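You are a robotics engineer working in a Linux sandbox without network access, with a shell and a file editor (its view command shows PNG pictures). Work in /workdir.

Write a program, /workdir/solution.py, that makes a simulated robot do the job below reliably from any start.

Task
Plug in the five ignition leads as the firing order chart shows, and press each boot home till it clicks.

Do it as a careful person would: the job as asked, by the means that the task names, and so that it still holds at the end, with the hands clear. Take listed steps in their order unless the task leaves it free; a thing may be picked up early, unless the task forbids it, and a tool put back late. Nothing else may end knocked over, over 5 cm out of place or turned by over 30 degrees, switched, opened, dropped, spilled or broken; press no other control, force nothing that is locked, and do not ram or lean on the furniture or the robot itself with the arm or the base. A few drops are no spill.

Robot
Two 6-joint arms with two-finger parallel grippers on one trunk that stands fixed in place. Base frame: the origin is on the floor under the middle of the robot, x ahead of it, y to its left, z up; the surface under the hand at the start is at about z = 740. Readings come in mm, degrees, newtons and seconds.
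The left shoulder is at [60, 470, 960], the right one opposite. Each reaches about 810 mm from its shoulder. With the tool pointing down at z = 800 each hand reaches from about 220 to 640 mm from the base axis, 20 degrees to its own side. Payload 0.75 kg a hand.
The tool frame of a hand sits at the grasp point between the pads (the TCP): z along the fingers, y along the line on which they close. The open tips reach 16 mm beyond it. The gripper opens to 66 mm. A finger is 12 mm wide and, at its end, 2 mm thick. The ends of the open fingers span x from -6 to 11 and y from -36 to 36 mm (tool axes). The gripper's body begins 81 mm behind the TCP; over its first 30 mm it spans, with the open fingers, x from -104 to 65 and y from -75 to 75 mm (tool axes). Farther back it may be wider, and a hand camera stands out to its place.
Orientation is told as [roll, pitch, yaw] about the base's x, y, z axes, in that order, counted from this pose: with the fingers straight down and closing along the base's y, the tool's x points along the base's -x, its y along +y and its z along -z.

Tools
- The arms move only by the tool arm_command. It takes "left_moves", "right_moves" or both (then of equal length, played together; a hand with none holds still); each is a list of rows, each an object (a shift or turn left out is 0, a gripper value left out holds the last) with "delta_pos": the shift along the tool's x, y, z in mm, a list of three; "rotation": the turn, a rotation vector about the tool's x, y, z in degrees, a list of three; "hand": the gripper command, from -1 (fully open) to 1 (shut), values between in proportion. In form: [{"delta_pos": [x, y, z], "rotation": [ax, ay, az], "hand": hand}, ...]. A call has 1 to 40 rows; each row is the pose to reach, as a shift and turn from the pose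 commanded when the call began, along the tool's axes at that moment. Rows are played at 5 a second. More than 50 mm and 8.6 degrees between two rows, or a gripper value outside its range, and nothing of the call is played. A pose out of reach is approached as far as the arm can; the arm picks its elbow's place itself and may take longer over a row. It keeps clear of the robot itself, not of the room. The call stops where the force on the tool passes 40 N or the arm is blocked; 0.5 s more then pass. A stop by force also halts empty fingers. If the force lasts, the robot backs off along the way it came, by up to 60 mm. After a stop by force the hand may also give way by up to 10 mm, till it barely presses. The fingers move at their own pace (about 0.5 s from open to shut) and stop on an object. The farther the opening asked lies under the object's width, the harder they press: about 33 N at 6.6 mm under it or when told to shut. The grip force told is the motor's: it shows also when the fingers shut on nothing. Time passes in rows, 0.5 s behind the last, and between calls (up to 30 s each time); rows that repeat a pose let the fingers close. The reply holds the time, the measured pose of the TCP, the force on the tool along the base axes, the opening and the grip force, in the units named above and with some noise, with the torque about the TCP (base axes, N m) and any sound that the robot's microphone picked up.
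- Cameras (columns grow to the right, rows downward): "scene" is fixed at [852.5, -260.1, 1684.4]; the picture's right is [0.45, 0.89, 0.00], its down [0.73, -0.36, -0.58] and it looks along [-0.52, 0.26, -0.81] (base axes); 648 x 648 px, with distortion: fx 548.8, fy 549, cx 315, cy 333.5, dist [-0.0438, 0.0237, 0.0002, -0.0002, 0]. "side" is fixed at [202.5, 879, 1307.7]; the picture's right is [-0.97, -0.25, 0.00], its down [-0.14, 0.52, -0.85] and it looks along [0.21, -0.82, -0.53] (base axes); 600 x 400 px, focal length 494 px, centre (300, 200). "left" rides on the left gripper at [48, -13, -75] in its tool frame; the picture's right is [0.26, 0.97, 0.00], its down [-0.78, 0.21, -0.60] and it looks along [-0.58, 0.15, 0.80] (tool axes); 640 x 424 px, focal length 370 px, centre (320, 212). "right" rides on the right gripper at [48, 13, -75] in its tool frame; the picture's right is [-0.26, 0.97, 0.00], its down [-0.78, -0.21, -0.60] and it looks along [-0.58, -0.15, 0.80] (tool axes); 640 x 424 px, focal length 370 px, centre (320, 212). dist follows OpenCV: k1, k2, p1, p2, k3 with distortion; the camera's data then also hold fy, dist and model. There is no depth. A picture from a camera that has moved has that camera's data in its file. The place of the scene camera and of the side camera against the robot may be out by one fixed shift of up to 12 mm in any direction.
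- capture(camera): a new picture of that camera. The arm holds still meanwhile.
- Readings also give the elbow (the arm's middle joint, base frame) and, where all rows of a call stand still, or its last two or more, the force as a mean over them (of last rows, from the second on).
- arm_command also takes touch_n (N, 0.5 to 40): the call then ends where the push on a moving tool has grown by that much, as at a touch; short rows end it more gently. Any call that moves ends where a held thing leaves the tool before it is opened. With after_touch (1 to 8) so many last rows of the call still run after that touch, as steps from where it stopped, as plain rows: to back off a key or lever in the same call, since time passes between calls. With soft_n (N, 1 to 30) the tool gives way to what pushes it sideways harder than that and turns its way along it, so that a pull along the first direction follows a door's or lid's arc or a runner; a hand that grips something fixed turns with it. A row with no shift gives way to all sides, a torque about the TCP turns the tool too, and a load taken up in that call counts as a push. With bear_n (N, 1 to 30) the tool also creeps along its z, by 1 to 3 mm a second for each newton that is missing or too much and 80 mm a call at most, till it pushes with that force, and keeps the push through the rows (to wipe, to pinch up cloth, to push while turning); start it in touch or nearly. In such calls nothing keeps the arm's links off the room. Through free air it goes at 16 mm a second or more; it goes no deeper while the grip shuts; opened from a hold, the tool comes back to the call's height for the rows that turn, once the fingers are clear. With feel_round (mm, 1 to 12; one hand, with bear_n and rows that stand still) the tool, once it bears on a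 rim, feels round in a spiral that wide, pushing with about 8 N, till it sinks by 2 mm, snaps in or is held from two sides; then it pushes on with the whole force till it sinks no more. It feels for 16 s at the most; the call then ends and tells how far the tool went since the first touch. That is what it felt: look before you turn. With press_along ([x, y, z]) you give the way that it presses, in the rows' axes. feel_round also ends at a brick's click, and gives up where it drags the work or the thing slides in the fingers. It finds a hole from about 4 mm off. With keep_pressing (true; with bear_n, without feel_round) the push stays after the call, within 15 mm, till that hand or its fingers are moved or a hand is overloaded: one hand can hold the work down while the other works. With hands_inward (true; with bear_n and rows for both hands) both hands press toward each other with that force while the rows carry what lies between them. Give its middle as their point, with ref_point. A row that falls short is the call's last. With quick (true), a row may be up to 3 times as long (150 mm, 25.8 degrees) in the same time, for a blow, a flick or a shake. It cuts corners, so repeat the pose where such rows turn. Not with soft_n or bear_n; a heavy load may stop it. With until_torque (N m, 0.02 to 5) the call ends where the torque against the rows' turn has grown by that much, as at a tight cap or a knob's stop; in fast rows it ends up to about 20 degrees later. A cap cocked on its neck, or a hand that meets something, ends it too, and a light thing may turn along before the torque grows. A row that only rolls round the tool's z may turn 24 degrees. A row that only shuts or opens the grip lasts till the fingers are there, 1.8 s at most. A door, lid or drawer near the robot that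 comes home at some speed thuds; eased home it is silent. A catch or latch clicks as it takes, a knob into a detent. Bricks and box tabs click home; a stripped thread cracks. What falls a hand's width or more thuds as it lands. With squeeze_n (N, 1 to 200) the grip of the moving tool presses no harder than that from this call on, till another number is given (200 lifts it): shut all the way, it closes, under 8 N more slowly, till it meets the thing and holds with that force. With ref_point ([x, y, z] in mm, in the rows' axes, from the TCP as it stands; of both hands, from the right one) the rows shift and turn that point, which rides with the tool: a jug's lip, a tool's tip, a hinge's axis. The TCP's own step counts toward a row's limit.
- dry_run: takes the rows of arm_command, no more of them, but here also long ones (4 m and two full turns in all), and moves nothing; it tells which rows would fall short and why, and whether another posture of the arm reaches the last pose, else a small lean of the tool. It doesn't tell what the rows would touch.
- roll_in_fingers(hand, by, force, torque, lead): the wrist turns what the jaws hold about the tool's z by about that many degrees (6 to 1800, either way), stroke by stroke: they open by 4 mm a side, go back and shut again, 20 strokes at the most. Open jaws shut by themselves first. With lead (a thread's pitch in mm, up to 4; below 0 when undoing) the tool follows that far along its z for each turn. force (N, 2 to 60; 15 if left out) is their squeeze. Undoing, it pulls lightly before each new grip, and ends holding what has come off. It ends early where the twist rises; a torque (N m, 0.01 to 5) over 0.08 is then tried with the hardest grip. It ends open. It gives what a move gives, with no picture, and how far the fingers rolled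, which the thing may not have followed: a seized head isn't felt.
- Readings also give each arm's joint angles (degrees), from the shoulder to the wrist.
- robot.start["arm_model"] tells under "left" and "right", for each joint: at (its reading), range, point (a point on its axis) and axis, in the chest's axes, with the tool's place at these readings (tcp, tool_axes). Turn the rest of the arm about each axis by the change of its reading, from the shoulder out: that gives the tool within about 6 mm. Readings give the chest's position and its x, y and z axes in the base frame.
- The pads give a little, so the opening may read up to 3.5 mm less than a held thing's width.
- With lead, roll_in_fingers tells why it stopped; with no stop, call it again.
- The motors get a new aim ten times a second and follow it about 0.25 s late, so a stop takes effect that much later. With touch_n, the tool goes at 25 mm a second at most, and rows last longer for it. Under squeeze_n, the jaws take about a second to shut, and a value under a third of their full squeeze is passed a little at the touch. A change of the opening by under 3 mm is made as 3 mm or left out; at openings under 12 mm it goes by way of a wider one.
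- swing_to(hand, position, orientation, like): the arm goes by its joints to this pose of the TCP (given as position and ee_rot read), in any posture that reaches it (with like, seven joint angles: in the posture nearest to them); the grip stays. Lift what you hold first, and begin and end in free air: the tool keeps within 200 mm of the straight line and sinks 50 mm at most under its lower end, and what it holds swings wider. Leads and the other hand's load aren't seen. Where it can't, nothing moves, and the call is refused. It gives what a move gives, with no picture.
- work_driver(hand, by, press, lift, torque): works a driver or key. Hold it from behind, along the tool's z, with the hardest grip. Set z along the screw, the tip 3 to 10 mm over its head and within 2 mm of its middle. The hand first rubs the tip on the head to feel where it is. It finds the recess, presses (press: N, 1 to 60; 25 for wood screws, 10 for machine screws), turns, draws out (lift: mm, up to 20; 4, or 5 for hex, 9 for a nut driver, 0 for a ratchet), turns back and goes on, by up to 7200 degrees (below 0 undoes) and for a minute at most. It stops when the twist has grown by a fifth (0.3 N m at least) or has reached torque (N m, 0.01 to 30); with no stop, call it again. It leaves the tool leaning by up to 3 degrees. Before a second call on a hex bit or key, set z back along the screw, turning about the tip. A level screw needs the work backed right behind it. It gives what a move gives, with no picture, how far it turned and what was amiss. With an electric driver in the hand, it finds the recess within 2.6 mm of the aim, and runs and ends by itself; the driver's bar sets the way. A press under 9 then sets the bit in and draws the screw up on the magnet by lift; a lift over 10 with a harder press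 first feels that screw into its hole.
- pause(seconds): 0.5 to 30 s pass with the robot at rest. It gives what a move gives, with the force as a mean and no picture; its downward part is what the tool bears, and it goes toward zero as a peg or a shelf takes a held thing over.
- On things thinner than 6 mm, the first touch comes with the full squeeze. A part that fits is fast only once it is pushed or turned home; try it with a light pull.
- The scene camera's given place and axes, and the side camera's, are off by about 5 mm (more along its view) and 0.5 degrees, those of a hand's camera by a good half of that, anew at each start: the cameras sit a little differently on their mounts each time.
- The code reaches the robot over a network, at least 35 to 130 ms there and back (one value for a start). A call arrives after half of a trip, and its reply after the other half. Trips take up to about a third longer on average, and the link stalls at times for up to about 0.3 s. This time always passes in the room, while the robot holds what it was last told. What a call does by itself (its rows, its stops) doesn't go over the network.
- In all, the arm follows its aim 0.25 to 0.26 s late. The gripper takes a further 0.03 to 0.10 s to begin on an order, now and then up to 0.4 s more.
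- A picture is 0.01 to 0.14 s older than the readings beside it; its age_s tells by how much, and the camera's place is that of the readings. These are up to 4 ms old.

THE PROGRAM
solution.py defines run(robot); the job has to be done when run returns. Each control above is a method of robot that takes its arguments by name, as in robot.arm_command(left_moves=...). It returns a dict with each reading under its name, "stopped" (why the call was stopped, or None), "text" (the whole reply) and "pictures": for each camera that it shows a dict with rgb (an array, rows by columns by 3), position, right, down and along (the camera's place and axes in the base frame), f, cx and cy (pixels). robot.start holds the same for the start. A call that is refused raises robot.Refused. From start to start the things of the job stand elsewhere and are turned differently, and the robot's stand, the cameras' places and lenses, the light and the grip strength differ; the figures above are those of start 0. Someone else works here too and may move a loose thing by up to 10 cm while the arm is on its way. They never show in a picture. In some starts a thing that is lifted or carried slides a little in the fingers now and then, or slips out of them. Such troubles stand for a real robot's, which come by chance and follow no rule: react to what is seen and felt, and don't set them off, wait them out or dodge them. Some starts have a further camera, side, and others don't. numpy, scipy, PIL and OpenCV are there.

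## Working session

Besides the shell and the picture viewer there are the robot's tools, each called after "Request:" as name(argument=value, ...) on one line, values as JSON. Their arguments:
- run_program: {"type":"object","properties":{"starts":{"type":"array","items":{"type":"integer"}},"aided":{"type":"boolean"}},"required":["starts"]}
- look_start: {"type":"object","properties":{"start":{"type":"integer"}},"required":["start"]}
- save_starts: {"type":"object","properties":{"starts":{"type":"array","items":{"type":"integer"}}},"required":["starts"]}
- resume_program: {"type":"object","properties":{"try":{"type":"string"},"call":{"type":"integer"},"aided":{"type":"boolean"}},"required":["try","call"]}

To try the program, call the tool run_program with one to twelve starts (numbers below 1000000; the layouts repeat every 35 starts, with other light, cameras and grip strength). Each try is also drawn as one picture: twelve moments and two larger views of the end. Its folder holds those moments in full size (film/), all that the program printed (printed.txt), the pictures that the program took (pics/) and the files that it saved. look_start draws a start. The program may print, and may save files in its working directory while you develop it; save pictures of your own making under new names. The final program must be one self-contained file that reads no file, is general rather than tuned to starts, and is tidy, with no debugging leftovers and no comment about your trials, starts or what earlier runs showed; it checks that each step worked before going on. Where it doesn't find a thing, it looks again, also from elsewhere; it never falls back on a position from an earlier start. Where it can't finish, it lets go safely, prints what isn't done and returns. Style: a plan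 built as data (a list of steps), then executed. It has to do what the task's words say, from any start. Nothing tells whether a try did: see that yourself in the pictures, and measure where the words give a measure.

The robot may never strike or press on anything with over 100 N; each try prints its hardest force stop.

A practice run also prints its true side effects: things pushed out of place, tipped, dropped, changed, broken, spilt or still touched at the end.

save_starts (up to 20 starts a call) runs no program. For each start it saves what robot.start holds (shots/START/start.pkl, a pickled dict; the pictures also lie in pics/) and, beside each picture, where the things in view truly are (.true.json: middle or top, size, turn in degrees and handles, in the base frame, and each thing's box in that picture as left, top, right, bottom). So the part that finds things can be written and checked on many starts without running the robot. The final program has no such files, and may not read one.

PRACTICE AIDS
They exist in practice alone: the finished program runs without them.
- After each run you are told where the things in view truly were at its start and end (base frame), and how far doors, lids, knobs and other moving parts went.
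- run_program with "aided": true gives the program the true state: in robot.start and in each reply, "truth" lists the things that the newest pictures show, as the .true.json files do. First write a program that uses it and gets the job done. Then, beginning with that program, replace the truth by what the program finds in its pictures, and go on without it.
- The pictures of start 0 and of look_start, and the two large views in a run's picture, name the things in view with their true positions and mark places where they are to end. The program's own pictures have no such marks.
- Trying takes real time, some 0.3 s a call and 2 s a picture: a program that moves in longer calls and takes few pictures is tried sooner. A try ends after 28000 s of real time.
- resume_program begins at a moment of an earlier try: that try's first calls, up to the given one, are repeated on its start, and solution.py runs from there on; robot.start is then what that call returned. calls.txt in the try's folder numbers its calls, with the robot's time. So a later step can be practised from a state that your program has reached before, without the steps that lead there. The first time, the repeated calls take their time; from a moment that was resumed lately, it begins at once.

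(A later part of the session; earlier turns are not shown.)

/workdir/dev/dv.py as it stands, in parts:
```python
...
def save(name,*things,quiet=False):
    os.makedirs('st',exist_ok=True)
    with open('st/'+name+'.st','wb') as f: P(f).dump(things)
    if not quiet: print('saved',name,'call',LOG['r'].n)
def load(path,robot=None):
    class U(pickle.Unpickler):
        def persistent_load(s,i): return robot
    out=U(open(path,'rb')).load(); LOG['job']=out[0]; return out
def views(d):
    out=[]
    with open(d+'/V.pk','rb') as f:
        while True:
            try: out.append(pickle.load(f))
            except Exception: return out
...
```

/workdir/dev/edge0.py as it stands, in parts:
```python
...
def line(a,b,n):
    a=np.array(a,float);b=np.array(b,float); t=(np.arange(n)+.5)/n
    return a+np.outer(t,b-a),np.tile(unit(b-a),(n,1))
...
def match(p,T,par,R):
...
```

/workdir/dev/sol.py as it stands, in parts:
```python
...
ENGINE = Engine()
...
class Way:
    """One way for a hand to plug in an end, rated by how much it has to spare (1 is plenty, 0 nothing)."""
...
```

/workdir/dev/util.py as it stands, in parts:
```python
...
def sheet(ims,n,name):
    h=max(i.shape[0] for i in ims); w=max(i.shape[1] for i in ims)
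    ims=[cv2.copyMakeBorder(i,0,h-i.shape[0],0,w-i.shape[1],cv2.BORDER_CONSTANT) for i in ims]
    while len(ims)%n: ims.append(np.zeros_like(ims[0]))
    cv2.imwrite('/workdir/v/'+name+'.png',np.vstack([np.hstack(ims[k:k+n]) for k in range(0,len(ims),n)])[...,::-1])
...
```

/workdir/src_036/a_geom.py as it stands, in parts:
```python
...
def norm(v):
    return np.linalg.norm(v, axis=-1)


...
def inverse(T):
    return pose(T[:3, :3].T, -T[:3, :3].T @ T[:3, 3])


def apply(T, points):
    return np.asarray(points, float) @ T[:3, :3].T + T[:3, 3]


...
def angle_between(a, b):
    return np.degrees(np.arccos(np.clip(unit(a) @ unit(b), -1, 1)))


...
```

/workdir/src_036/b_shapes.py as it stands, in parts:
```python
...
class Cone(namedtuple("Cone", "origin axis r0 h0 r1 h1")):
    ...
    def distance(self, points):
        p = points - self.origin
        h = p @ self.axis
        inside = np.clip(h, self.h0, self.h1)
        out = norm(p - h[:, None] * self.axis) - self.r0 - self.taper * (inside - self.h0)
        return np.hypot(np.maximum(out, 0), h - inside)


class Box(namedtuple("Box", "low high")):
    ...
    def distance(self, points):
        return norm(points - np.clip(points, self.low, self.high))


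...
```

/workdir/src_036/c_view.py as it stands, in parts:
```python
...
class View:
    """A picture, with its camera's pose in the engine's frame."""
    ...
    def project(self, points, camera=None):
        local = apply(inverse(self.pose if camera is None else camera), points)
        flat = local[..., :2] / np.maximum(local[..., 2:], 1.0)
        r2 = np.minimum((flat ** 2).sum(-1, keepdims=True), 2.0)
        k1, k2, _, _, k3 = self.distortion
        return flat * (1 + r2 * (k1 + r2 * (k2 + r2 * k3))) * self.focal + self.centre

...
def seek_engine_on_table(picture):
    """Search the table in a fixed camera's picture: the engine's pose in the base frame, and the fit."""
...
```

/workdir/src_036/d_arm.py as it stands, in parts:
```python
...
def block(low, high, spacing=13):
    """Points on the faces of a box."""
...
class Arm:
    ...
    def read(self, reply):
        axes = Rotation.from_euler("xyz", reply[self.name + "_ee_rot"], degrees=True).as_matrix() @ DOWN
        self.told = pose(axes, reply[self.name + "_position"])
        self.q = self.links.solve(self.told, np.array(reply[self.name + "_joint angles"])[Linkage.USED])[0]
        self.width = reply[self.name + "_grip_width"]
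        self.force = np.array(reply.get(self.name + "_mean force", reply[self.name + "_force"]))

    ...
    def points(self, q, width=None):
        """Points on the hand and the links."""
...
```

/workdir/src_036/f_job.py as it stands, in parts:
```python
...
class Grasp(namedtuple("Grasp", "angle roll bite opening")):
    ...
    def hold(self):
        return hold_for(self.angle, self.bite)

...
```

View /workdir/v/a.png

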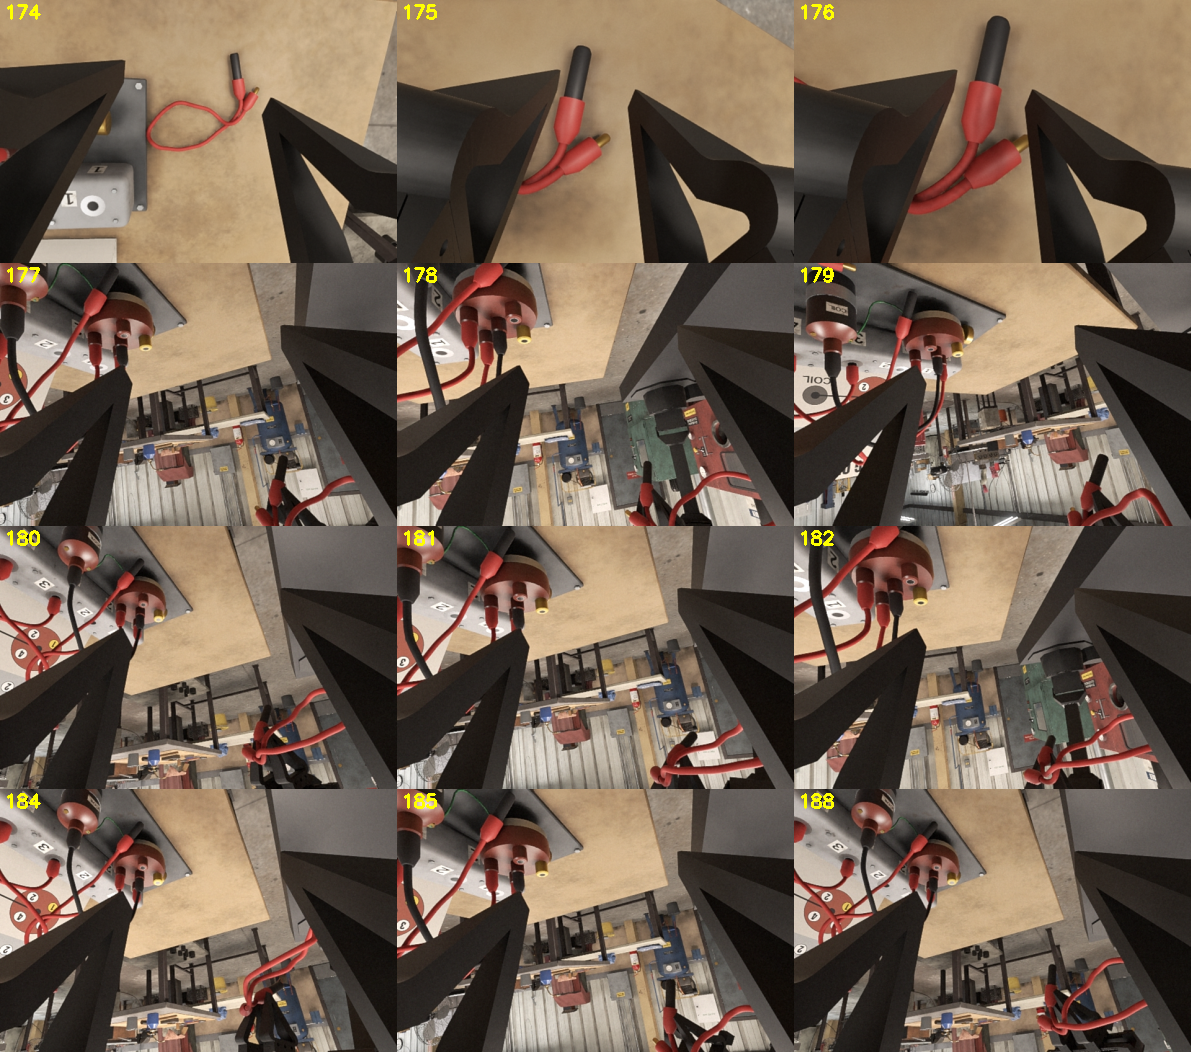

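```bash
cd /workdir; sed -n 436,456p runs/036_start45/log.txt | cut -c1-250; cat dev/ed.py; cat dev/build.sh; cd dev; python3 - <<'E'
from dv import *
job,=load('/workdir/runs/036_start50/st/s95.st')
arm=job.arms[1]; end=job.ends[arm]; V=views('/workdir/runs/036_start50')
print(end[1:], angle_between(arm.hold[:3,2],Z))
w=Way(end,arm.hold); print(w.spare,w.parts)
h=V[24][6]; print(angle_between(h[:3,2],Z)); w=Way(end,h); print(w.spare,w.parts)
E
```

```text
hang offset [ 91.13 59.69 -215.77]
sides -80 [(0.68, 16, 62), (0.56, 7, 62), (0.49, 26, 62)]
sides -55 [(0.58, 32, 62), (0.52, 22, 62), (0.52, 13, 55)]
sides -105 [(0.61, -9, 62), (0.43, 1, 62), (0.3, -9, 55)]
sides -30 [(0.61, 76, 62), (0.5, 86, 62), (0.36, 76, 55)]
sides -130 [(0.05, -14, 62), (0.02, -24, 62), (-0.03, -14, 55)]
sides -5 [(0.61, 82, 62), (0.38, 91, 62), (0.24, 82, 55)]
sides -155 [(-0.03, 121, 55), (-0.17, 112, 55), (-0.27, 150, 55)]
sides 20 []
sides -180 [(0.44, 116, 55), (0.32, 106, 55), (0.21, 68, 55)]
route ['right'] 35 96 241.09
  [473 arm_command] {'right hand out of reach, approached as far as the arm can': "row 9 (row 9: the arm can't take that pose from this posture; short by 14.0 mm and 4.0 degrees)"}
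red lead 1: the right arm was stopped: out of reach
== the hands clear_hands call 473 t=867 cpu=104
route ['right'] 1 0 114.62
== red lead 1 join call 475 t=873 cpu=104
route ['left'] 1 0 77.69
route ['left'] 1 0 119.29
route ['left'] 1 0 168.22
route ['left'] 1 0 89.11
route ['left'] 1 62 127.23
def edit(p,*pairs):
    p='/workdir/src/'+p; s=open(p).read()
    for a,b in pairs:
        if isinstance(a,tuple): a=s[s.index(a[0]):s.index(a[1],s.index(a[0]))]
        assert s.count(a)==1,(p,a,s.count(a)); s=s.replace(a,b)
    open(p,'w').write(s)
cd /workdir; cat src/*.py > dev/sol.py
('well 3', <sol.Arm object at 0x7fe7eff479d0>, np.float64(60.0), 49, 0) 60.85044445073473
0.4473316867204591 (np.float64(17.73945833711749), np.float64(6.025985180484132))
63.72315255077804
0.41979903102559185 (np.float64(19.98813621240666), np.float64(5.7781912792303265))
```

```bash
cd /workdir/dev; cat > t24.py <<'E'
from dv import *
import glob
def near(job,arm,reply):
    arm.read(reply); P=arm.points(arm.q); T=arm.tool
    P=P[norm(P-T[:3,3])>30]
    d=np.min([s.distance(P) for s in ENGINE.solids+job.solids],axis=0); k=d.argmin()
    return round(d[k],1),P[k].round(0),apply(inverse(T),P[k]).round(0)
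for d in sorted(glob.glob('/workdir/runs/036_*')):
    L=open(d+'/log.txt').read().split('\n'); R=rec.load(d)
    for k,l in enumerate(L):
        if l.startswith('==') and ' plug ' in l: call=int(l.split('call ')[1].split()[0])
        m=re.match(r" *\[(\d+) arm_command\].*(snap|passed its limit)",l)
        if m and (('pressed well' in L[k+2]) or m.group(2)!='snap'):
            n=int(m.group(1)); job,=load(d+f'/st/s{call}.st'); arm=[a for a in job.arms if a.name+'_moves' in R[n][1]][0]
            r=R[n-1][2]; F=np.array(r[arm.name+'_mean force']) if arm.name+'_mean force' in r else 0; tq=np.array(r[arm.name+'_torque'])
            print(d[-2:],n,arm.name,job.ends[arm].socket,job.ends[arm].heading,L[k+1].split('[')[0],F,tq,*near(job,arm,r))
E
python3 t24.py
```

```text
37 124 right well 3 60.0  push 21  [ 0.53  2.2  10.77] [ 0.33 -0.28 -0.04] 17.5 [  18. -157.  128.] [ 32.  52. -81.]
37 247 right well 4 52.5  push 17  [-3.69 -0.51 11.88] [ 0.07  0.01 -0.11] 15.2 [  98. -227.   90.] [ 20. -15. -20.]
37 451 left well 2 -59.0  push 25  [-8.9   7.83 21.38] [-0.19  0.24 -0.34] 2.6 [ 22.  28. 147.] [-19. -52. -81.]
37 538 left well 1 -60.0  push 21  [ 0.85 -1.62 11.18] [-0.31 -0.25 -0.07] 24.6 [ 78.  93. 100.] [ 20. -15. -20.]
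39 110 right well 3 67.5  push 25  [ 4.65  4.78 13.27] [ 0.34 -0.23  0.02] 23.5 [  68. -201.   96.] [ 65.   1. -72.]
39 189 right well 4 67.5  push 21  [ 1.32  3.01 12.5 ] [ 0.16 -0.27 -0.09] 19.0 [  81. -214.   94.] [ 20.  16. -20.]
39 351 left well 2 -97.5  push 21  [ 2.31 -1.57 12.76] [-0.2   0.17 -0.01] 21.4 [122.  88.  96.] [ 65.  -1. -72.]
39 432 left well 1 -60.0  push 21  [ 1.44 -2.65 11.86] [-0.2  -0.13 -0.02] 15.4 [80. 88. 90.] [ 20. -15. -20.]
43 111 right well 3 75.0  push 21  [ 3.18  4.47 10.29] [ 0.37 -0.42 -0.04] 21.6 [  81. -205.   97.] [ 65.   1. -72.]
43 200 right well 4 67.5  push 17  [ 1.05  1.94 10.59] [ 0.04 -0.05 -0.08] 15.4 [  81. -214.   90.] [ 20.  15. -20.]
43 382 left well 2 -97.5  push 21  [ 2.49 -3.72 11.59] [-0.21  0.01  0.01] 20.0 [99. 91. 95.] [ 65. -25. -72.]
43 503 left well 1 -75.0  push 25  [ 0.18 -3.86 14.2 ] [-0.46 -0.31 -0.08] 23.6 [86. 97. 99.] [ 20. -15. -20.]
44 117 right well 3 64.0  push 21  [-1.27  0.19 10.96] [ 0.26 -0.26  0.04] 19.2 [  22. -164.  123.] [ 32.  52. -81.]
44 218 right well 4 52.5  push 21  [ 2.16  2.91 11.08] [ 0.14 -0.18 -0.02] 16.1 [  75. -206.   91.] [ 20.  15. -20.]
44 408 left well 2 -75.0  push 33  [-3.25 -1.36 23.76] [-0.15  0.31 -0.46] 11.1 [81. 85. 86.] [ 65.  -1. -72.]
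44 524 left well 1 -60.0  push 21  [ 0.51 -2.19  9.94] [-0.5  -0.04 -0.35] 22.9 [79. 90. 98.] [ 20. -15. -20.]
45 118 right well 3 67.5  push 21  [ 1.81  4.34 10.06] [ 0.4  -0.18  0.04] 21.2 [  82. -131.   96.] [ 20.  15. -20.]
45 205 right well 4 67.5  push 21  [ 1.95  4.3  10.75] [ 0.1  -0.01 -0.03] 17.2 [  82. -214.   92.] [ 20.  15. -20.]
45 429 left well 2 -97.5  push 21  [-1.76 -1.84 10.86] [-0.27 -0.04 -0.09] 13.1 [121.  85.  88.] [ 65.  -1. -72.]
45 575 left well 1 -67.5  push 21  [-0.12 -3.46 10.39] [-0.45 -0.08 -0.14] 24.6 [ 81.  97. 100.] [ 20. -15. -20.]
46 114 right well 3 60.0  push 21  [ 2.88  2.38 12.6 ] [ 0.34 -0.11  0.21] 15.6 [  18. -158.  124.] [ 32.  52. -81.]
46 185 right well 4 52.5  push 21  [ 2.84  2.52 11.5 ] [ 0.26 -0.27  0.01] 17.6 [  74. -210.   92.] [ 20.  15. -20.]
46 343 left well 2 -75.0  push 33  [ 1.88 -2.77 22.29] [-0.45 -0.39  0.26] 17.5 [ 41.  35. 156.] [ -6. -52. -81.]
46 434 left well 1 -60.0  push 33  [-1.92 -1.14 22.39] [-0.34 -0.34 -0.01] 20.6 [77. 93. 95.] [ 20. -15. -20.]
47 118 right well 2 75.0  push 21  [ 0.29  2.62 11.19] [ 0.13 -0.1  -0.15] 15.8 [  81. -121.   91.] [ 65.   1. -72.]
47 223 right well 4 52.5  push 21  [-5.59  0.18 14.76] [ 0.38 -0.27  0.  ] 23.5 [ 101. -224.   98.] [ 20. -15. -20.]
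47 329 right well 3 7.5  push 25  [ 1.47 -0.79 17.9 ] [ 0.32 -0.15  0.06] 9.8 [   8. -115.   87.] [ 65.   1. -72.]
47 511 left well 1 -67.5  push 29  [ 6.36 -5.66 16.42] [-0.34 -0.19  0.06] 22.3 [81. 96. 97.] [ 20. -16. -20.]
48 112 right well 2 75.0  push 21  [ 2.54  3.26 10.92] [ 0.34 -0.08  0.07] 18.6 [  80. -119.   94.] [ 65.   1. -72.]
48 198 right well 4 52.5  push 21  [ 0.83  3.14 10.68] [ 0.2  -0.24 -0.07] 15.4 [  98. -227.   90.] [ 20. -15. -20.]
48 315 right well 3 7.5  push 21  [ 1.4   0.83 10.74] [ 0.17 -0.27  0.03] 9.6 [   8. -114.   86.] [ 65.   1. -72.]
48 537 left well 1 -67.5  push 21  [-0.56 -0.05 11.37] [-0.22 -0.22 -0.04] 12.9 [ 84. 102.  88.] [ 22. -11. -25.]
49 123 right well 3 63.5  push 25  [ 3.41  5.14 10.4 ] [ 0.76 -0.32  0.15] 15.5 [  19. -165.  116.] [ 32.  52. -81.]
49 202 right well 4 60.0  push 21  [ 2.79  3.1  10.29] [ 0.35 -0.13  0.02] 16.7 [  78. -212.   92.] [ 20.  15. -20.]
49 367 left well 2 -90.0  push 33  [ 0.45  1.4  24.67] [ 0.23  0.4  -0.32] 20.2 [85. 90. 95.] [ 65. -25. -72.]
49 470 left well 1 -67.5  push 21  [ 2.07 -3.91 11.65] [-0.39 -0.25 -0.09] 15.4 [81. 98. 90.] [ 20. -15. -20.]
50 120 right well 3 60.0    [-7.33 -5.22 34.12] [-0.27  1.92  0.57] 9.9 [ 104. -144.   85.] [ 20. -15. -20.]
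50 121 right well 3 60.0 red lead 3: the right arm was stopped: stopped in row 3 (right hand): the force on the tool passed its limit at 40 N (the readings are from after the stop); the commanded pose is now the measured one [-4.65 -5.88 38.18] [-0.34 -0.02 -0.23] 9.8 [  16. -162.  102.] [ 32.  52. -81.]Traceback (most recent call last):
  File "/workdir/dev/t24.py", line 15, in <module>
    r=R[n-1][2]; F=np.array(r[arm.name+'_mean force']) if arm.name+'_mean force' in r else 0; tq=np.array(r[arm.name+'_torque'])
                                                                                                          ~^^^^^^^^^^^^^^^^^^^^
KeyError: 'right_torque'
```

```bash
cd /workdir; python3 -c "
from PIL import Image
im=Image.open('runs/036_start50/film/03_184s.png'); print(im.size)
w,h=im.size
im.crop((int(w*.1),int(h*.35),int(w*.6),int(h*.75))).resize((1100,880),Image.LANCZOS).save('v/a.png')"
```

```text
(640, 400)
```

View /workdir/v/a.png

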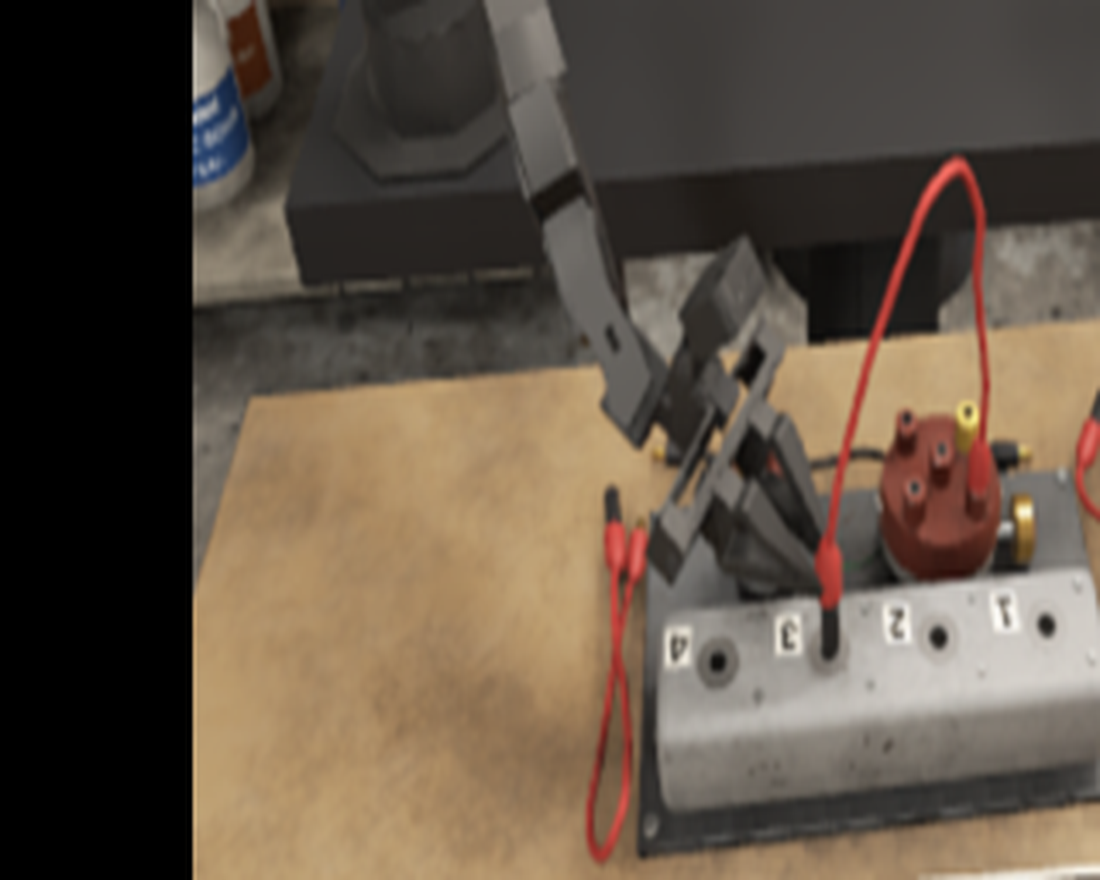

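```bash
cd /workdir/dev; cat > t25.py <<'E'
from dv import *
from util import sheet
import glob,json
ims=[]
for d,fr,side in (('036_start50','03_184s',1),('036_start50','02_115s',1),('036_start50','06_746s',1),('036_start50','06_746s',0),('036_start50','08_1146s',0),('036_start50','08_1146s',1)):
    d='/workdir/runs/'+d; R=rec.load(d); t=float(fr.split('_')[1][:-1])
    k=min((k for k in range(len(R)) if 'time' in R[k][2]),key=lambda k:abs(R[k][2]['time']-t))
    job,=load(d+'/st/s95.st'); arm=job.arms[side]; arm.read(R[k][2])
    pic=json.load(open(sorted(glob.glob(d+'/pics/000_scene*.json'))[0])); 
    pic['rgb']=cv2.imread(d+'/pics/000_scene.png')[...,::-1]
    T,fit=seek_engine_on_table(pic); v=View(pic,fit.pose)
    im=cv2.imread(d+'/film/'+fr+'.png')[:,120:520,::-1]; im=cv2.resize(im,(648*5,648*5),interpolation=cv2.INTER_CUBIC)
    im=(255*(im/255.)**0.6).astype(np.uint8).copy()
    for r,c in ((52,(0,255,0)),(67,(255,255,0))):
        C=np.array(list(product((-32,32),(-r,r),(-111,-81)))); P=(v.project(apply(arm.tool,C))+.5)*5
        for i,j in product(range(8),repeat=2):
            if bin(i^j).count('1')==1: cv2.line(im,tuple(P[i].astype(int).tolist()),tuple(P[j].astype(int).tolist()),c,1)
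    u,w=P.mean(0).astype(int); ims.append(cv2.resize(im[max(w-300,0):w+300,max(u-300,0):u+300],(480,480))); print(R[k][2]['time'],arm.width)
sheet(ims,3,'a')
E
python3 t25.py
```

```text
184.1 16.4
114.9 16.4
745.9 16.4
745.9 28.5
1145.8 15.6
1145.8 14.4
```

View /workdir/v/a.png

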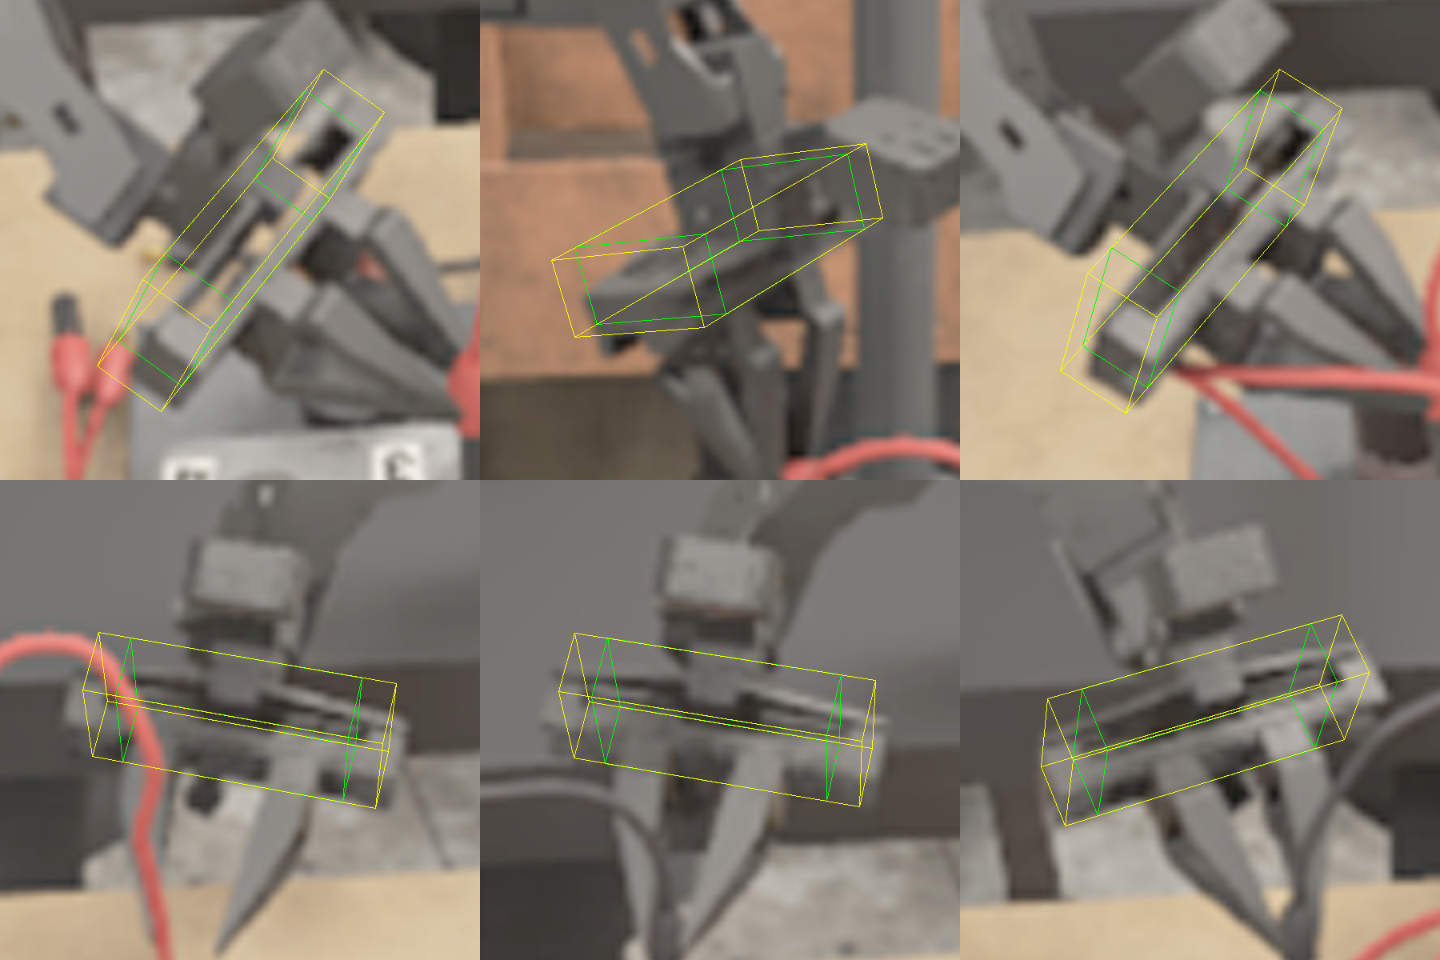

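```bash
cd /workdir/dev; cat > t26.py <<'E'
from dv import *
from util import sheet
import glob,json
def boxes(): return eval(sys.argv[2])
C=[]
for d in sorted(glob.glob('/workdir/runs/036_*'))[:8]:
    R=rec.load(d); V=views(d); calls=dict((int(a),int(b)) for a,b in re.findall(r'v(\d+)@(\d+)',open(d+'/log.txt').read()))
    st=sorted(glob.glob(d+'/st/s*.st'),key=lambda p:int(p.split('/s')[-1][:-3]))[-1]; job,=load(st)
    for v in V[14:]:
        k=calls[v[0]]
        while 'left_position' not in R[k][2]: k-=1
        o=job.arms[v[1]=='left']; o.read(R[k][2]); T=o.tool
        loc=apply(inverse(v[3]),apply(T,[[0,75,-96],[0,-75,-96],[0,0,-96]])); px=loc[:,:2]/loc[:,2:]*v[9]+v[10]
        if (loc[:,2]>50).all() and (px[:,0]>30).all() and (px[:,0]<610).all() and (px[:,1]>30).all() and (px[:,1]<300).all():
            C.append((loc[2,2],d[-2:],v,T,o.side,apply(inverse(T),v[3][:3,3])))
C.sort(key=lambda c:c[0]); pickle.dump(C[:40],open('rail.pk','wb'))
for i,c in enumerate(C[:40]): print(i,round(c[0]),c[1],c[2][0],c[5].round())
E
python3 t26.py
cat > t27.py <<'E'
from dv import *
from util import sheet
C=pickle.load(open('rail.pk','rb')); ims=[]
for i in eval(sys.argv[1]):
    _,_,v,T,side,_=C[i]; im=cv2.resize(v[2],None,fx=3,fy=3,interpolation=cv2.INTER_CUBIC); im=(255*(im/255.)**0.55).astype(np.uint8).copy()
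    def pr(P): loc=apply(inverse(v[3]),apply(T,P)); return (loc[...,:2]/loc[...,2:]*v[9]+v[10]+.5)*3
    for (lo,hi),c in zip(eval(sys.argv[2]),((0,255,0),(255,255,0),(0,255,255),(255,0,255))):
        P=pr(np.array(list(product(*zip(lo,hi)))))
        for a,b in product(range(8),repeat=2):
            if bin(a^b).count('1')==1: cv2.line(im,tuple(P[a].astype(int).tolist()),tuple(P[b].astype(int).tolist()),c,1)
    u,w=pr(np.array([-10,0,-80])).astype(int); u=np.clip(u,350,1920-350); w=np.clip(w,350,1272-350); ims.append(im[w-350:w+350,u-350:u+350])
sheet(ims,2,'a')
E
```

```text
0 226 47 20 [ -50. -254. -111.]
1 253 43 87 [-70. 276. -93.]
2 255 45 107 [-134.  232.  -59.]
3 259 37 69 [  12. -227.   56.]
4 298 46 20 [-272. -160.   38.]
5 298 39 66 [ -53. -205.  131.]
6 301 37 20 [-275. -165.   31.]
7 301 47 62 [-275.  178.  -90.]
8 308 39 64 [-196.  247.  -78.]
9 313 45 60 [-325.  -67.  -19.]
10 314 45 83 [ -59. -196.  148.]
11 314 39 20 [-291. -121.   64.]
12 317 46 33 [-280. -129.   85.]
13 321 44 95 [-212.  197.   99.]
14 327 48 20 [-284. -123.   96.]
15 328 46 59 [-232.  219.   -4.]
16 329 48 85 [-251.  207.   11.]
17 331 46 74 [-232.  223.    1.]
18 336 37 34 [-286. -179.   52.]
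19 341 47 36 [-74. 242. 158.]
20 344 37 84 [-251.  206.   27.]
21 344 48 35 [-65. 245. 164.]
22 356 44 50 [-349.   11.   19.]
23 371 39 35 [-384.   83.  -26.]
24 376 44 21 [-379.  156.  -59.]
25 387 43 34 [-395.   95.  -28.]
26 402 47 79 [-402.   99.  -28.]
27 409 44 72 [-399.  106.  -32.]
28 411 45 81 [-400.  121.  -31.]
```

```bash
cd /workdir/dev; python3 t27.py '[0,1,3,4]' '[((-20,-75,-105),(20,75,-81))]'
```

```text
(no output)
```

View /workdir/v/a.png

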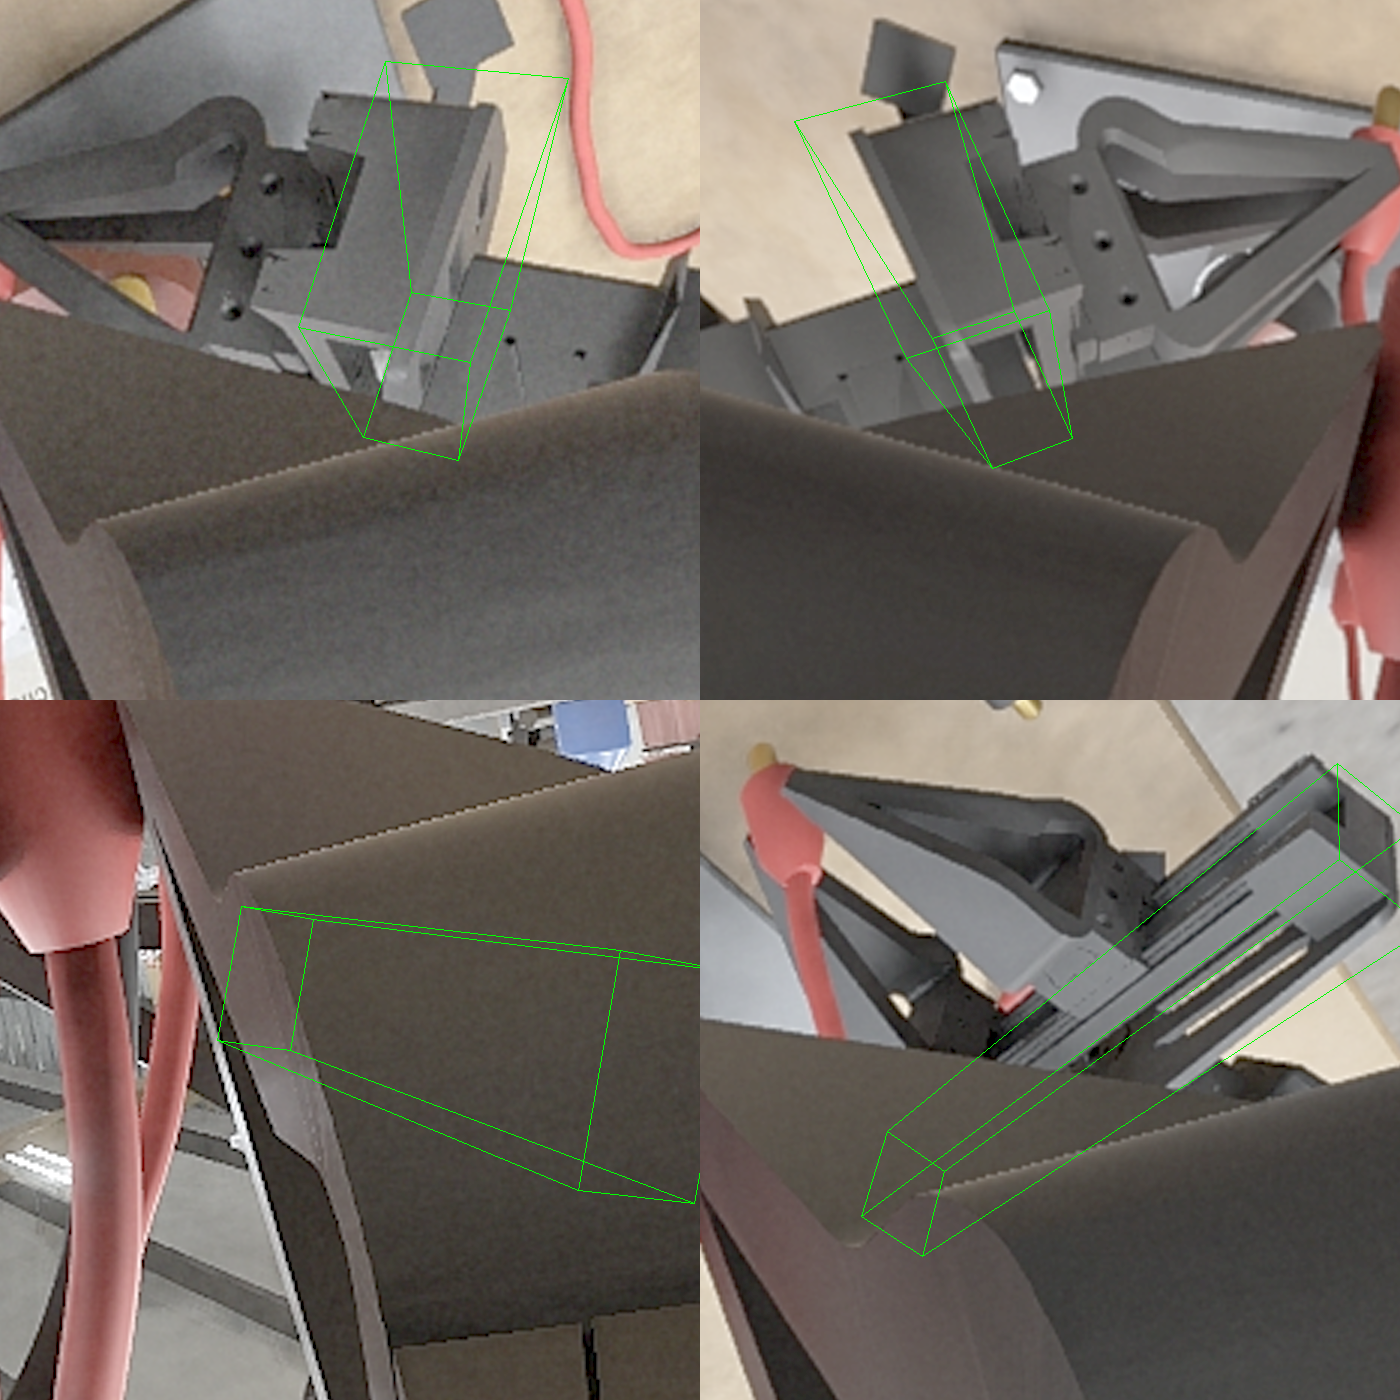

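```bash
cd /workdir/dev; cat > t24.py <<'E'
from dv import *
import glob
RP=block((-17,-75,-98),(17,75,-73),2)
def near(job,arm,reply):
    arm.read(reply); T=arm.tool; P=apply(T,RP)
    d=np.min([s.distance(P) for s in ENGINE.solids+job.solids],axis=0); k=d.argmin()
    return round(d[k],1),P[k].round(0),apply(inverse(T),P[k]).round(0)
d='/workdir/runs/036_start50'; R=rec.load(d); job,=load(d+'/st/s95.st')
for n in range(104,122): print(n,R[n][2].get('right_mean force'),R[n][2]['right_torque'],*near(job,job.arms[1],R[n][2]))
for d in sorted(glob.glob('/workdir/runs/036_*')):
    L=open(d+'/log.txt').read().split('\n'); R=rec.load(d)
    for k,l in enumerate(L):
        if l.startswith('==') and ' plug ' in l: call=int(l.split('call ')[1].split()[0])
        m=re.match(r" *\[(\d+) arm_command\].*(snap)",l)
        if m:
            n=int(m.group(1)); job,=load(d+f'/st/s{call}.st'); arm=[a for a in job.arms if a.name+'_moves' in R[n][1]][0]
            r=R[n-1][2]; F=np.array(r[arm.name+'_mean force']) if arm.name+'_mean force' in r else 0; tq=np.array(r[arm.name+'_torque'])
            o=near(job,arm,R[n][2])
            if o[0]<14: print(d[-2:],n,arm.name,job.ends[arm].socket,job.ends[arm].heading,L[k+1].split('[')[0],F,tq,*o)
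E
python3 t24.py; cat t21.py; cat t7.py
```

```text
104 [-0.59, -0.03, 3.48] [0.22, -0.2, 0.06] 26.1 [   4. -141.  141.] [ 17.  73. -73.]
105 [-0.7, 0.39, 5.03] [0.02, -0.07, -0.12] 21.1 [   5. -141.  136.] [ 17.  71. -73.]
106 [-3.29, -1.74, 7.37] [-0.11, 0.05, -0.11] 17.8 [   5. -141.  133.] [ 17.  71. -73.]
107 [-3.43, -1.94, 7.25] [0.08, -0.14, -0.12] 15.1 [   5. -141.  130.] [ 17.  71. -73.]
108 [-4.26, -1.66, 6.28] [-0.03, 0.0, -0.14] 12.4 [   6. -141.  127.] [ 17.  71. -73.]
109 [-5.18, -4.08, 9.34] [-0.22, 0.24, -0.07] 11.4 [   6. -141.  126.] [ 17.  71. -73.]
110 [-5.17, -3.67, 8.79] [0.07, -0.01, 0.05] 10.6 [   6. -141.  125.] [ 17.  71. -73.]
111 [-6.62, -4.65, 14.25] [0.24, 0.07, 0.1] 9.0 [   6. -141.  123.] [ 17.  71. -73.]
112 [-5.8, -3.77, 14.1] [0.07, 0.18, 0.05] 9.1 [   6. -141.  124.] [ 17.  71. -73.]
113 [1.12, 1.67, 10.6] [0.42, -0.24, 0.09] 3.4 [   5. -142.  118.] [ 17.  71. -75.]
114 [-4.21, -2.44, 15.9] [-0.44, 0.81, 0.06] 0.1 [   4. -143.  115.] [ 17.  71. -77.]
115 [-5.41, -4.08, 20.55] [-0.54, 1.21, -0.17] 0.0 [   6. -146.  115.] [ 17.  69. -79.]
116 [-6.8, -5.73, 24.93] [-0.86, 1.67, 0.07] 0.0 [   6. -146.  115.] [ 17.  69. -79.]
117 [-6.72, -5.25, 29.28] [-0.46, 2.06, 0.43] 0.0 [   6. -146.  115.] [ 17.  69. -79.]
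118 [-7.71, -5.37, 31.13] [-0.61, 1.82, 0.14] 0.0 [   6. -146.  115.] [ 17.  69. -79.]
119 [-7.33, -5.22, 34.12] [-0.27, 1.92, 0.57] 0.0 [   6. -146.  115.] [ 17.  69. -79.]
120 [-4.65, -5.88, 38.18] [-0.34, -0.02, -0.23] 0.2 [   6. -146.  115.] [ 17.  69. -79.]
121 None [-0.44, 0.09, -0.18] 5.2 [   6. -142.  119.] [ 17.  69. -75.]
37 451 left well 2 -59.0  push 25  [-8.9   7.83 21.38] [-0.19  0.24 -0.34] 0.0 [ 24.  27. 138.] [-17. -51. -79.]
39 110 right well 3 67.5  push 25  [ 4.65  4.78 13.27] [ 0.34 -0.23  0.02] 12.4 [  11. -145.  127.] [ 17.  75. -73.]
44 117 right well 3 64.0  push 21  [-1.27  0.19 10.96] [ 0.26 -0.26  0.04] 10.3 [   8. -140.  124.] [ 17.  75. -73.]
44 408 left well 2 -75.0  push 33  [-3.25 -1.36 23.76] [-0.15  0.31 -0.46] 0.0 [ 26.  25. 146.] [ -9. -71. -73.]
45 400 right tower 2 52.5  push 21  [-3.72 -3.88 15.99] [-0.15  0.05  0.02] 12.9 [ -17. -138.  133.] [ 17. -75. -73.]
46 343 left well 2 -75.0  push 33  [ 1.88 -2.77 22.29] [-0.45 -0.39  0.26] 0.0 [ 26.  25. 144.] [ -6. -69. -73.]
47 329 right well 3 7.5  push 25  [ 1.47 -0.79 17.9 ] [ 0.32 -0.15  0.06] 6.2 [ 26. -37. 123.] [ 17.  75. -73.]
48 315 right well 3 7.5  push 21  [ 1.4   0.83 10.74] [ 0.17 -0.27  0.03] 6.6 [ 25. -38. 123.] [ 17.  75. -73.]
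49 123 right well 3 63.5  push 25  [ 3.41  5.14 10.4 ] [ 0.76 -0.32  0.15] 4.2 [   5. -143.  119.] [ 17.  75. -75.]
55 472 right tower 2 53.0  push 21  [-0.63 -1.7  13.88] [-0.1   0.07  0.05] 12.9 [ -17. -138.  135.] [ 17. -75. -75.]
from util import *
from sol import *
import sol,time,sys
sol.note=lambda *a:None
bases=pickle.load(open('bases.pk','rb'))
for i in map(int,sys.argv[1:]):
    st=start(i)
    class Rb: start=st
    job=Job(Rb); job.arms=[Arm(Rb,h,bases[i]) for h in('left','right')]; job.arms[0].other,job.arms[1].other=job.arms[::-1]
    for a in job.arms: a.q=a.posture(job.parking(a))
    T=truth(i); leads=[t for t in T if 'lead' in t['name']]; out=[]; t0=time.time()
    B=[t for t in T if 'black short' in t['name']]
    if min(t['centre'][0] for t in B)>250: continue
    for t in B:
        boot=BLACK
        c=np.array(t['centre']); L=min((l for l in leads if l['name'][:3]==t['name'][:3]),key=lambda l:min(norm(np.array(l['corners'])-c)))
        w=turn(Z*(t['yaw']+90))@X
        if w@(c-L['centre'])<0: w=-w
        fr=boot_pose(apply(bases[i],c+w*8),w); fr[2,3]=max(fr[2,3],boot.radius)
        s=f'{c[:2].astype(int)}'
        for a in job.arms:
            e=End(boot,'coil',a,0,55); b=Grasp(e.angle,0,BITE,28)
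            if abs(c[1]-470*a.side)>620: continue
            s+=' '+a.name[0].upper()
            g=next(job.grasps(e,fr,b),None)
            if g is not None:
                _,p=a.follow([g.tool(fr,75),g.tool(fr)],a.posture(g.tool(fr,75))); gp=[round(a.slab_gap(a.command_for(p[-1],w),g.opening)) for w in (0,np.sign(p[-1]-p[-2]))]
            s+=('-' if g is None else f'[{g.angle},{g.roll},{g.bite},{g.opening}]{gp}')
        out.append(s)
    print(i,int(inverse(bases[i])[0,3]),' | '.join(out),flush=True)
from util import *
from sol import *
import time,sys
np.set_printoptions(suppress=True,precision=1,linewidth=220)
bases=pickle.load(open('bases.pk','rb'))
for i in map(int,sys.argv[1:]):
    st=start(i)
    class Rb: start=st
    arms=[Arm(Rb,h,bases[i]) for h in('left','right')]; t0=time.time(); done=[]; out=[]
    for lead,ends in arrange(arms,LEADS,[]):
        out.append(' '.join(f"{e.arm.name[0].upper()}:{e.socket[0]+e.socket[-1]}/{e.heading:.0f}/{e.angle}={Way(e,hold_for(e.angle,BITE)).rating(done):.2f}"+(str(np.round(Way(e,hold_for(e.angle,BITE)).parts)) if Way(e,hold_for(e.angle,BITE)).rating(done)<.6 else '') for e in ends)); done.append(lead)
    print(i,round(time.time()-t0),' | '.join(out),flush=True)
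```

```bash
cd /workdir/dev; for f in t19 t20 t22; do echo "## $f"; cat $f.py; done; python3 -c "
import pickle; D=pickle.load(open('dry.pk','rb')); print(len(D),D[0])"
```

```text
## t19
from dv import *
S=[]
for s in ('035_start51','035_start43','035_start55','034_start43','034_start55','034_start45'):
    R=rec.load(f'/workdir/runs/{s}'); cmd={'left':None,'right':None}; W={}
    for k,(n,kw,r) in enumerate(R):
        if n=='swing_to': cmd[kw['hand']]=pose(Rotation.from_euler('xyz',kw['orientation'],degrees=True).as_matrix()@DOWN,kw['position'])
        for h in cmd:
            rows=kw.get(h+'_moves')
            if rows and cmd[h] is not None:
                T=cmd[h]@nudge(np.r_[rows[-1]['rotation'],rows[-1]['delta_pos']])
                if n=='dry_run':
                    t=' '.join(str(v) for a,v in r.items() if 'short' in a)
                    m=re.search(r"row 2: the arm would meet the robot's body; short by ([\d.]+)",t)
                    if not t or m and 'row 1' not in t: S.append((T,h,W[h],float(m[1]) if m else 0,1-2*0-rows[-1]['hand']))
                else: cmd[h]=None if r.get('stopped') or any('out of reach' in a for a in r) else T
            W[h]=r.get(h+'_grip_width',W.get(h))
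pickle.dump(S,open('dry.pk','wb')); print(len(S),sum(s[3]>0 for s in S))
slab=Box((-260,-600,770),(180,600,830))
for w in (22,66):
    d=np.array([slab.distance(apply(T,hand_points(w,1 if h=='left' else -1))).min() for T,h,*_ in S]); sh=np.array([s[3] for s in S])
    print(w,'ok',np.percentile(d[sh==0],[0,2,10,25,50]),'short',np.percentile(d[sh>0],[25,50,90,98,100]), 'short<8',np.percentile(d[(sh>0)&(sh<8)],[0,10,50,90,100]))
## t20
from dv import *
from scipy.optimize import minimize
S=pickle.load(open('dry.pk','rb')); T=np.array([s[0] for s in S]); sh=np.array([s[3] for s in S]); y=sh>0
print('widths now',np.unique(np.round([s[2] for s in S],-1),return_counts=True),'asked',np.unique(np.round([s[4]*33 for s in S],-1),return_counts=True))
def edge(P,X0=180,Z0=830):
    dx,dz=P[...,0]-X0,P[...,2]-Z0
    return np.hypot(np.maximum(dx,0),np.maximum(dz,0))+np.minimum(np.maximum(dx,dz),0)
def world(p): return np.einsum('nij,kj->nki',T[:,:3,:3],p)+T[:,None,:3,3]
def box(p):
    g=np.linspace(0,1,7); pts=np.array([(p[0]+(p[1]-p[0])*a,s*p[2],p[3]+(p[4]-p[3])*b) for a in g for b in g for s in(1,-1) if a in(0,1) or b in (0,1)])
    return edge(world(pts)).min(1)-p[5]
def sph(p): return edge(world(np.array([(p[0],s*p[1],p[2]) for s in(1,0,-1)]))).min(1)-p[3]
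for f,x0 in():
    def loss(p):
        d=f(p); return np.logaddexp(0,np.where(y,d,-d)/1.0)@np.where(y,1,3)
    r=minimize(loss,x0,method='Nelder-Mead',options=dict(maxfev=700)); d=f(r.x)
    print(f.__name__,r.x,round(r.fun),'ok wrong',(d[~y]<0).mean(),'short wrong',(d[y]>0).mean(),np.percentile(d[~y],[0,2,10]),np.percentile(d[y],[90,98,100]))
side=np.array([1 if s[1]=='left' else -1 for s in S])
def sp(c,r,X0,Z0,ys=0):
    P=np.einsum('nij,nj->ni',T[:,:3,:3],np.c_[np.full(len(T),c[0]),c[1]*(side if ys else np.ones(len(T))),np.full(len(T),c[2])])+T[:,:3,3]
    return edge(P,X0,Z0)-r
def multi(p):
    X0,Z0=180,830
    return np.min([sp((p[0],0,p[1]),p[2],X0,Z0),sp((p[3],p[4],p[5]),p[6],X0,Z0,1),sp((p[7],0,p[8]),p[9],X0,Z0),sp((p[10],0,p[11]),p[12],X0,Z0)],axis=0)
def loss(p):
    d=multi(p); return np.logaddexp(0,np.where(y,d,-d)/1.0)@np.where(y,1,3)
rng=np.random.default_rng(0); res=[]
for k in range(12):
    x0=np.array([0,-95,70,48,-13,-80,40,-75,-100,45,0,-40,40.])+rng.normal(0,10,13)*(k>0)
    r=minimize(loss,x0,method='Powell'); r=minimize(loss,r.x,method='BFGS'); res.append((r.fun,r.x))
for f,x in sorted(res,key=lambda r:r[0])[:4]:
    d=multi(x); print(round(f),np.round(x),(d[~y]<0).mean(),(d[y]>0).mean())
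## t22
from dv import *
S=[s for s in pickle.load(open('dry.pk','rb')) if s[2]<40]
slab=Box((-260,-600,770),(180,600,830)); rows=[]
for T,h,w,sh,_ in S:
    P=hand_points(2*round(w/2),1 if h=='left' else -1); d=slab.distance(apply(T,P)); f=P[:,2]>-79
    if d.min()<30: rows.append((sh,round(w),round(d[f].min()),round(d[~f].min()),round(slab.distance(apply(T,[(0,0,-123)]))[0])))
print(' '.join(str(r).replace(' ','') for r in sorted(rows)))
2664 (array([[-7.86021336e-01, -4.43176590e-03, -6.18183483e-01,
         3.46968980e+02],
       [ 3.47454030e-02,  9.98076936e-01, -5.13340656e-02,
        -2.76041301e+02],
       [ 6.17222177e-01, -6.18287050e-02, -7.84355784e-01,
         7.64727432e+02],
       [ 0.00000000e+00,  0.00000000e+00,  0.00000000e+00,
         1.00000000e+00]]), 'right', 66.0, 0, 2.0)
```

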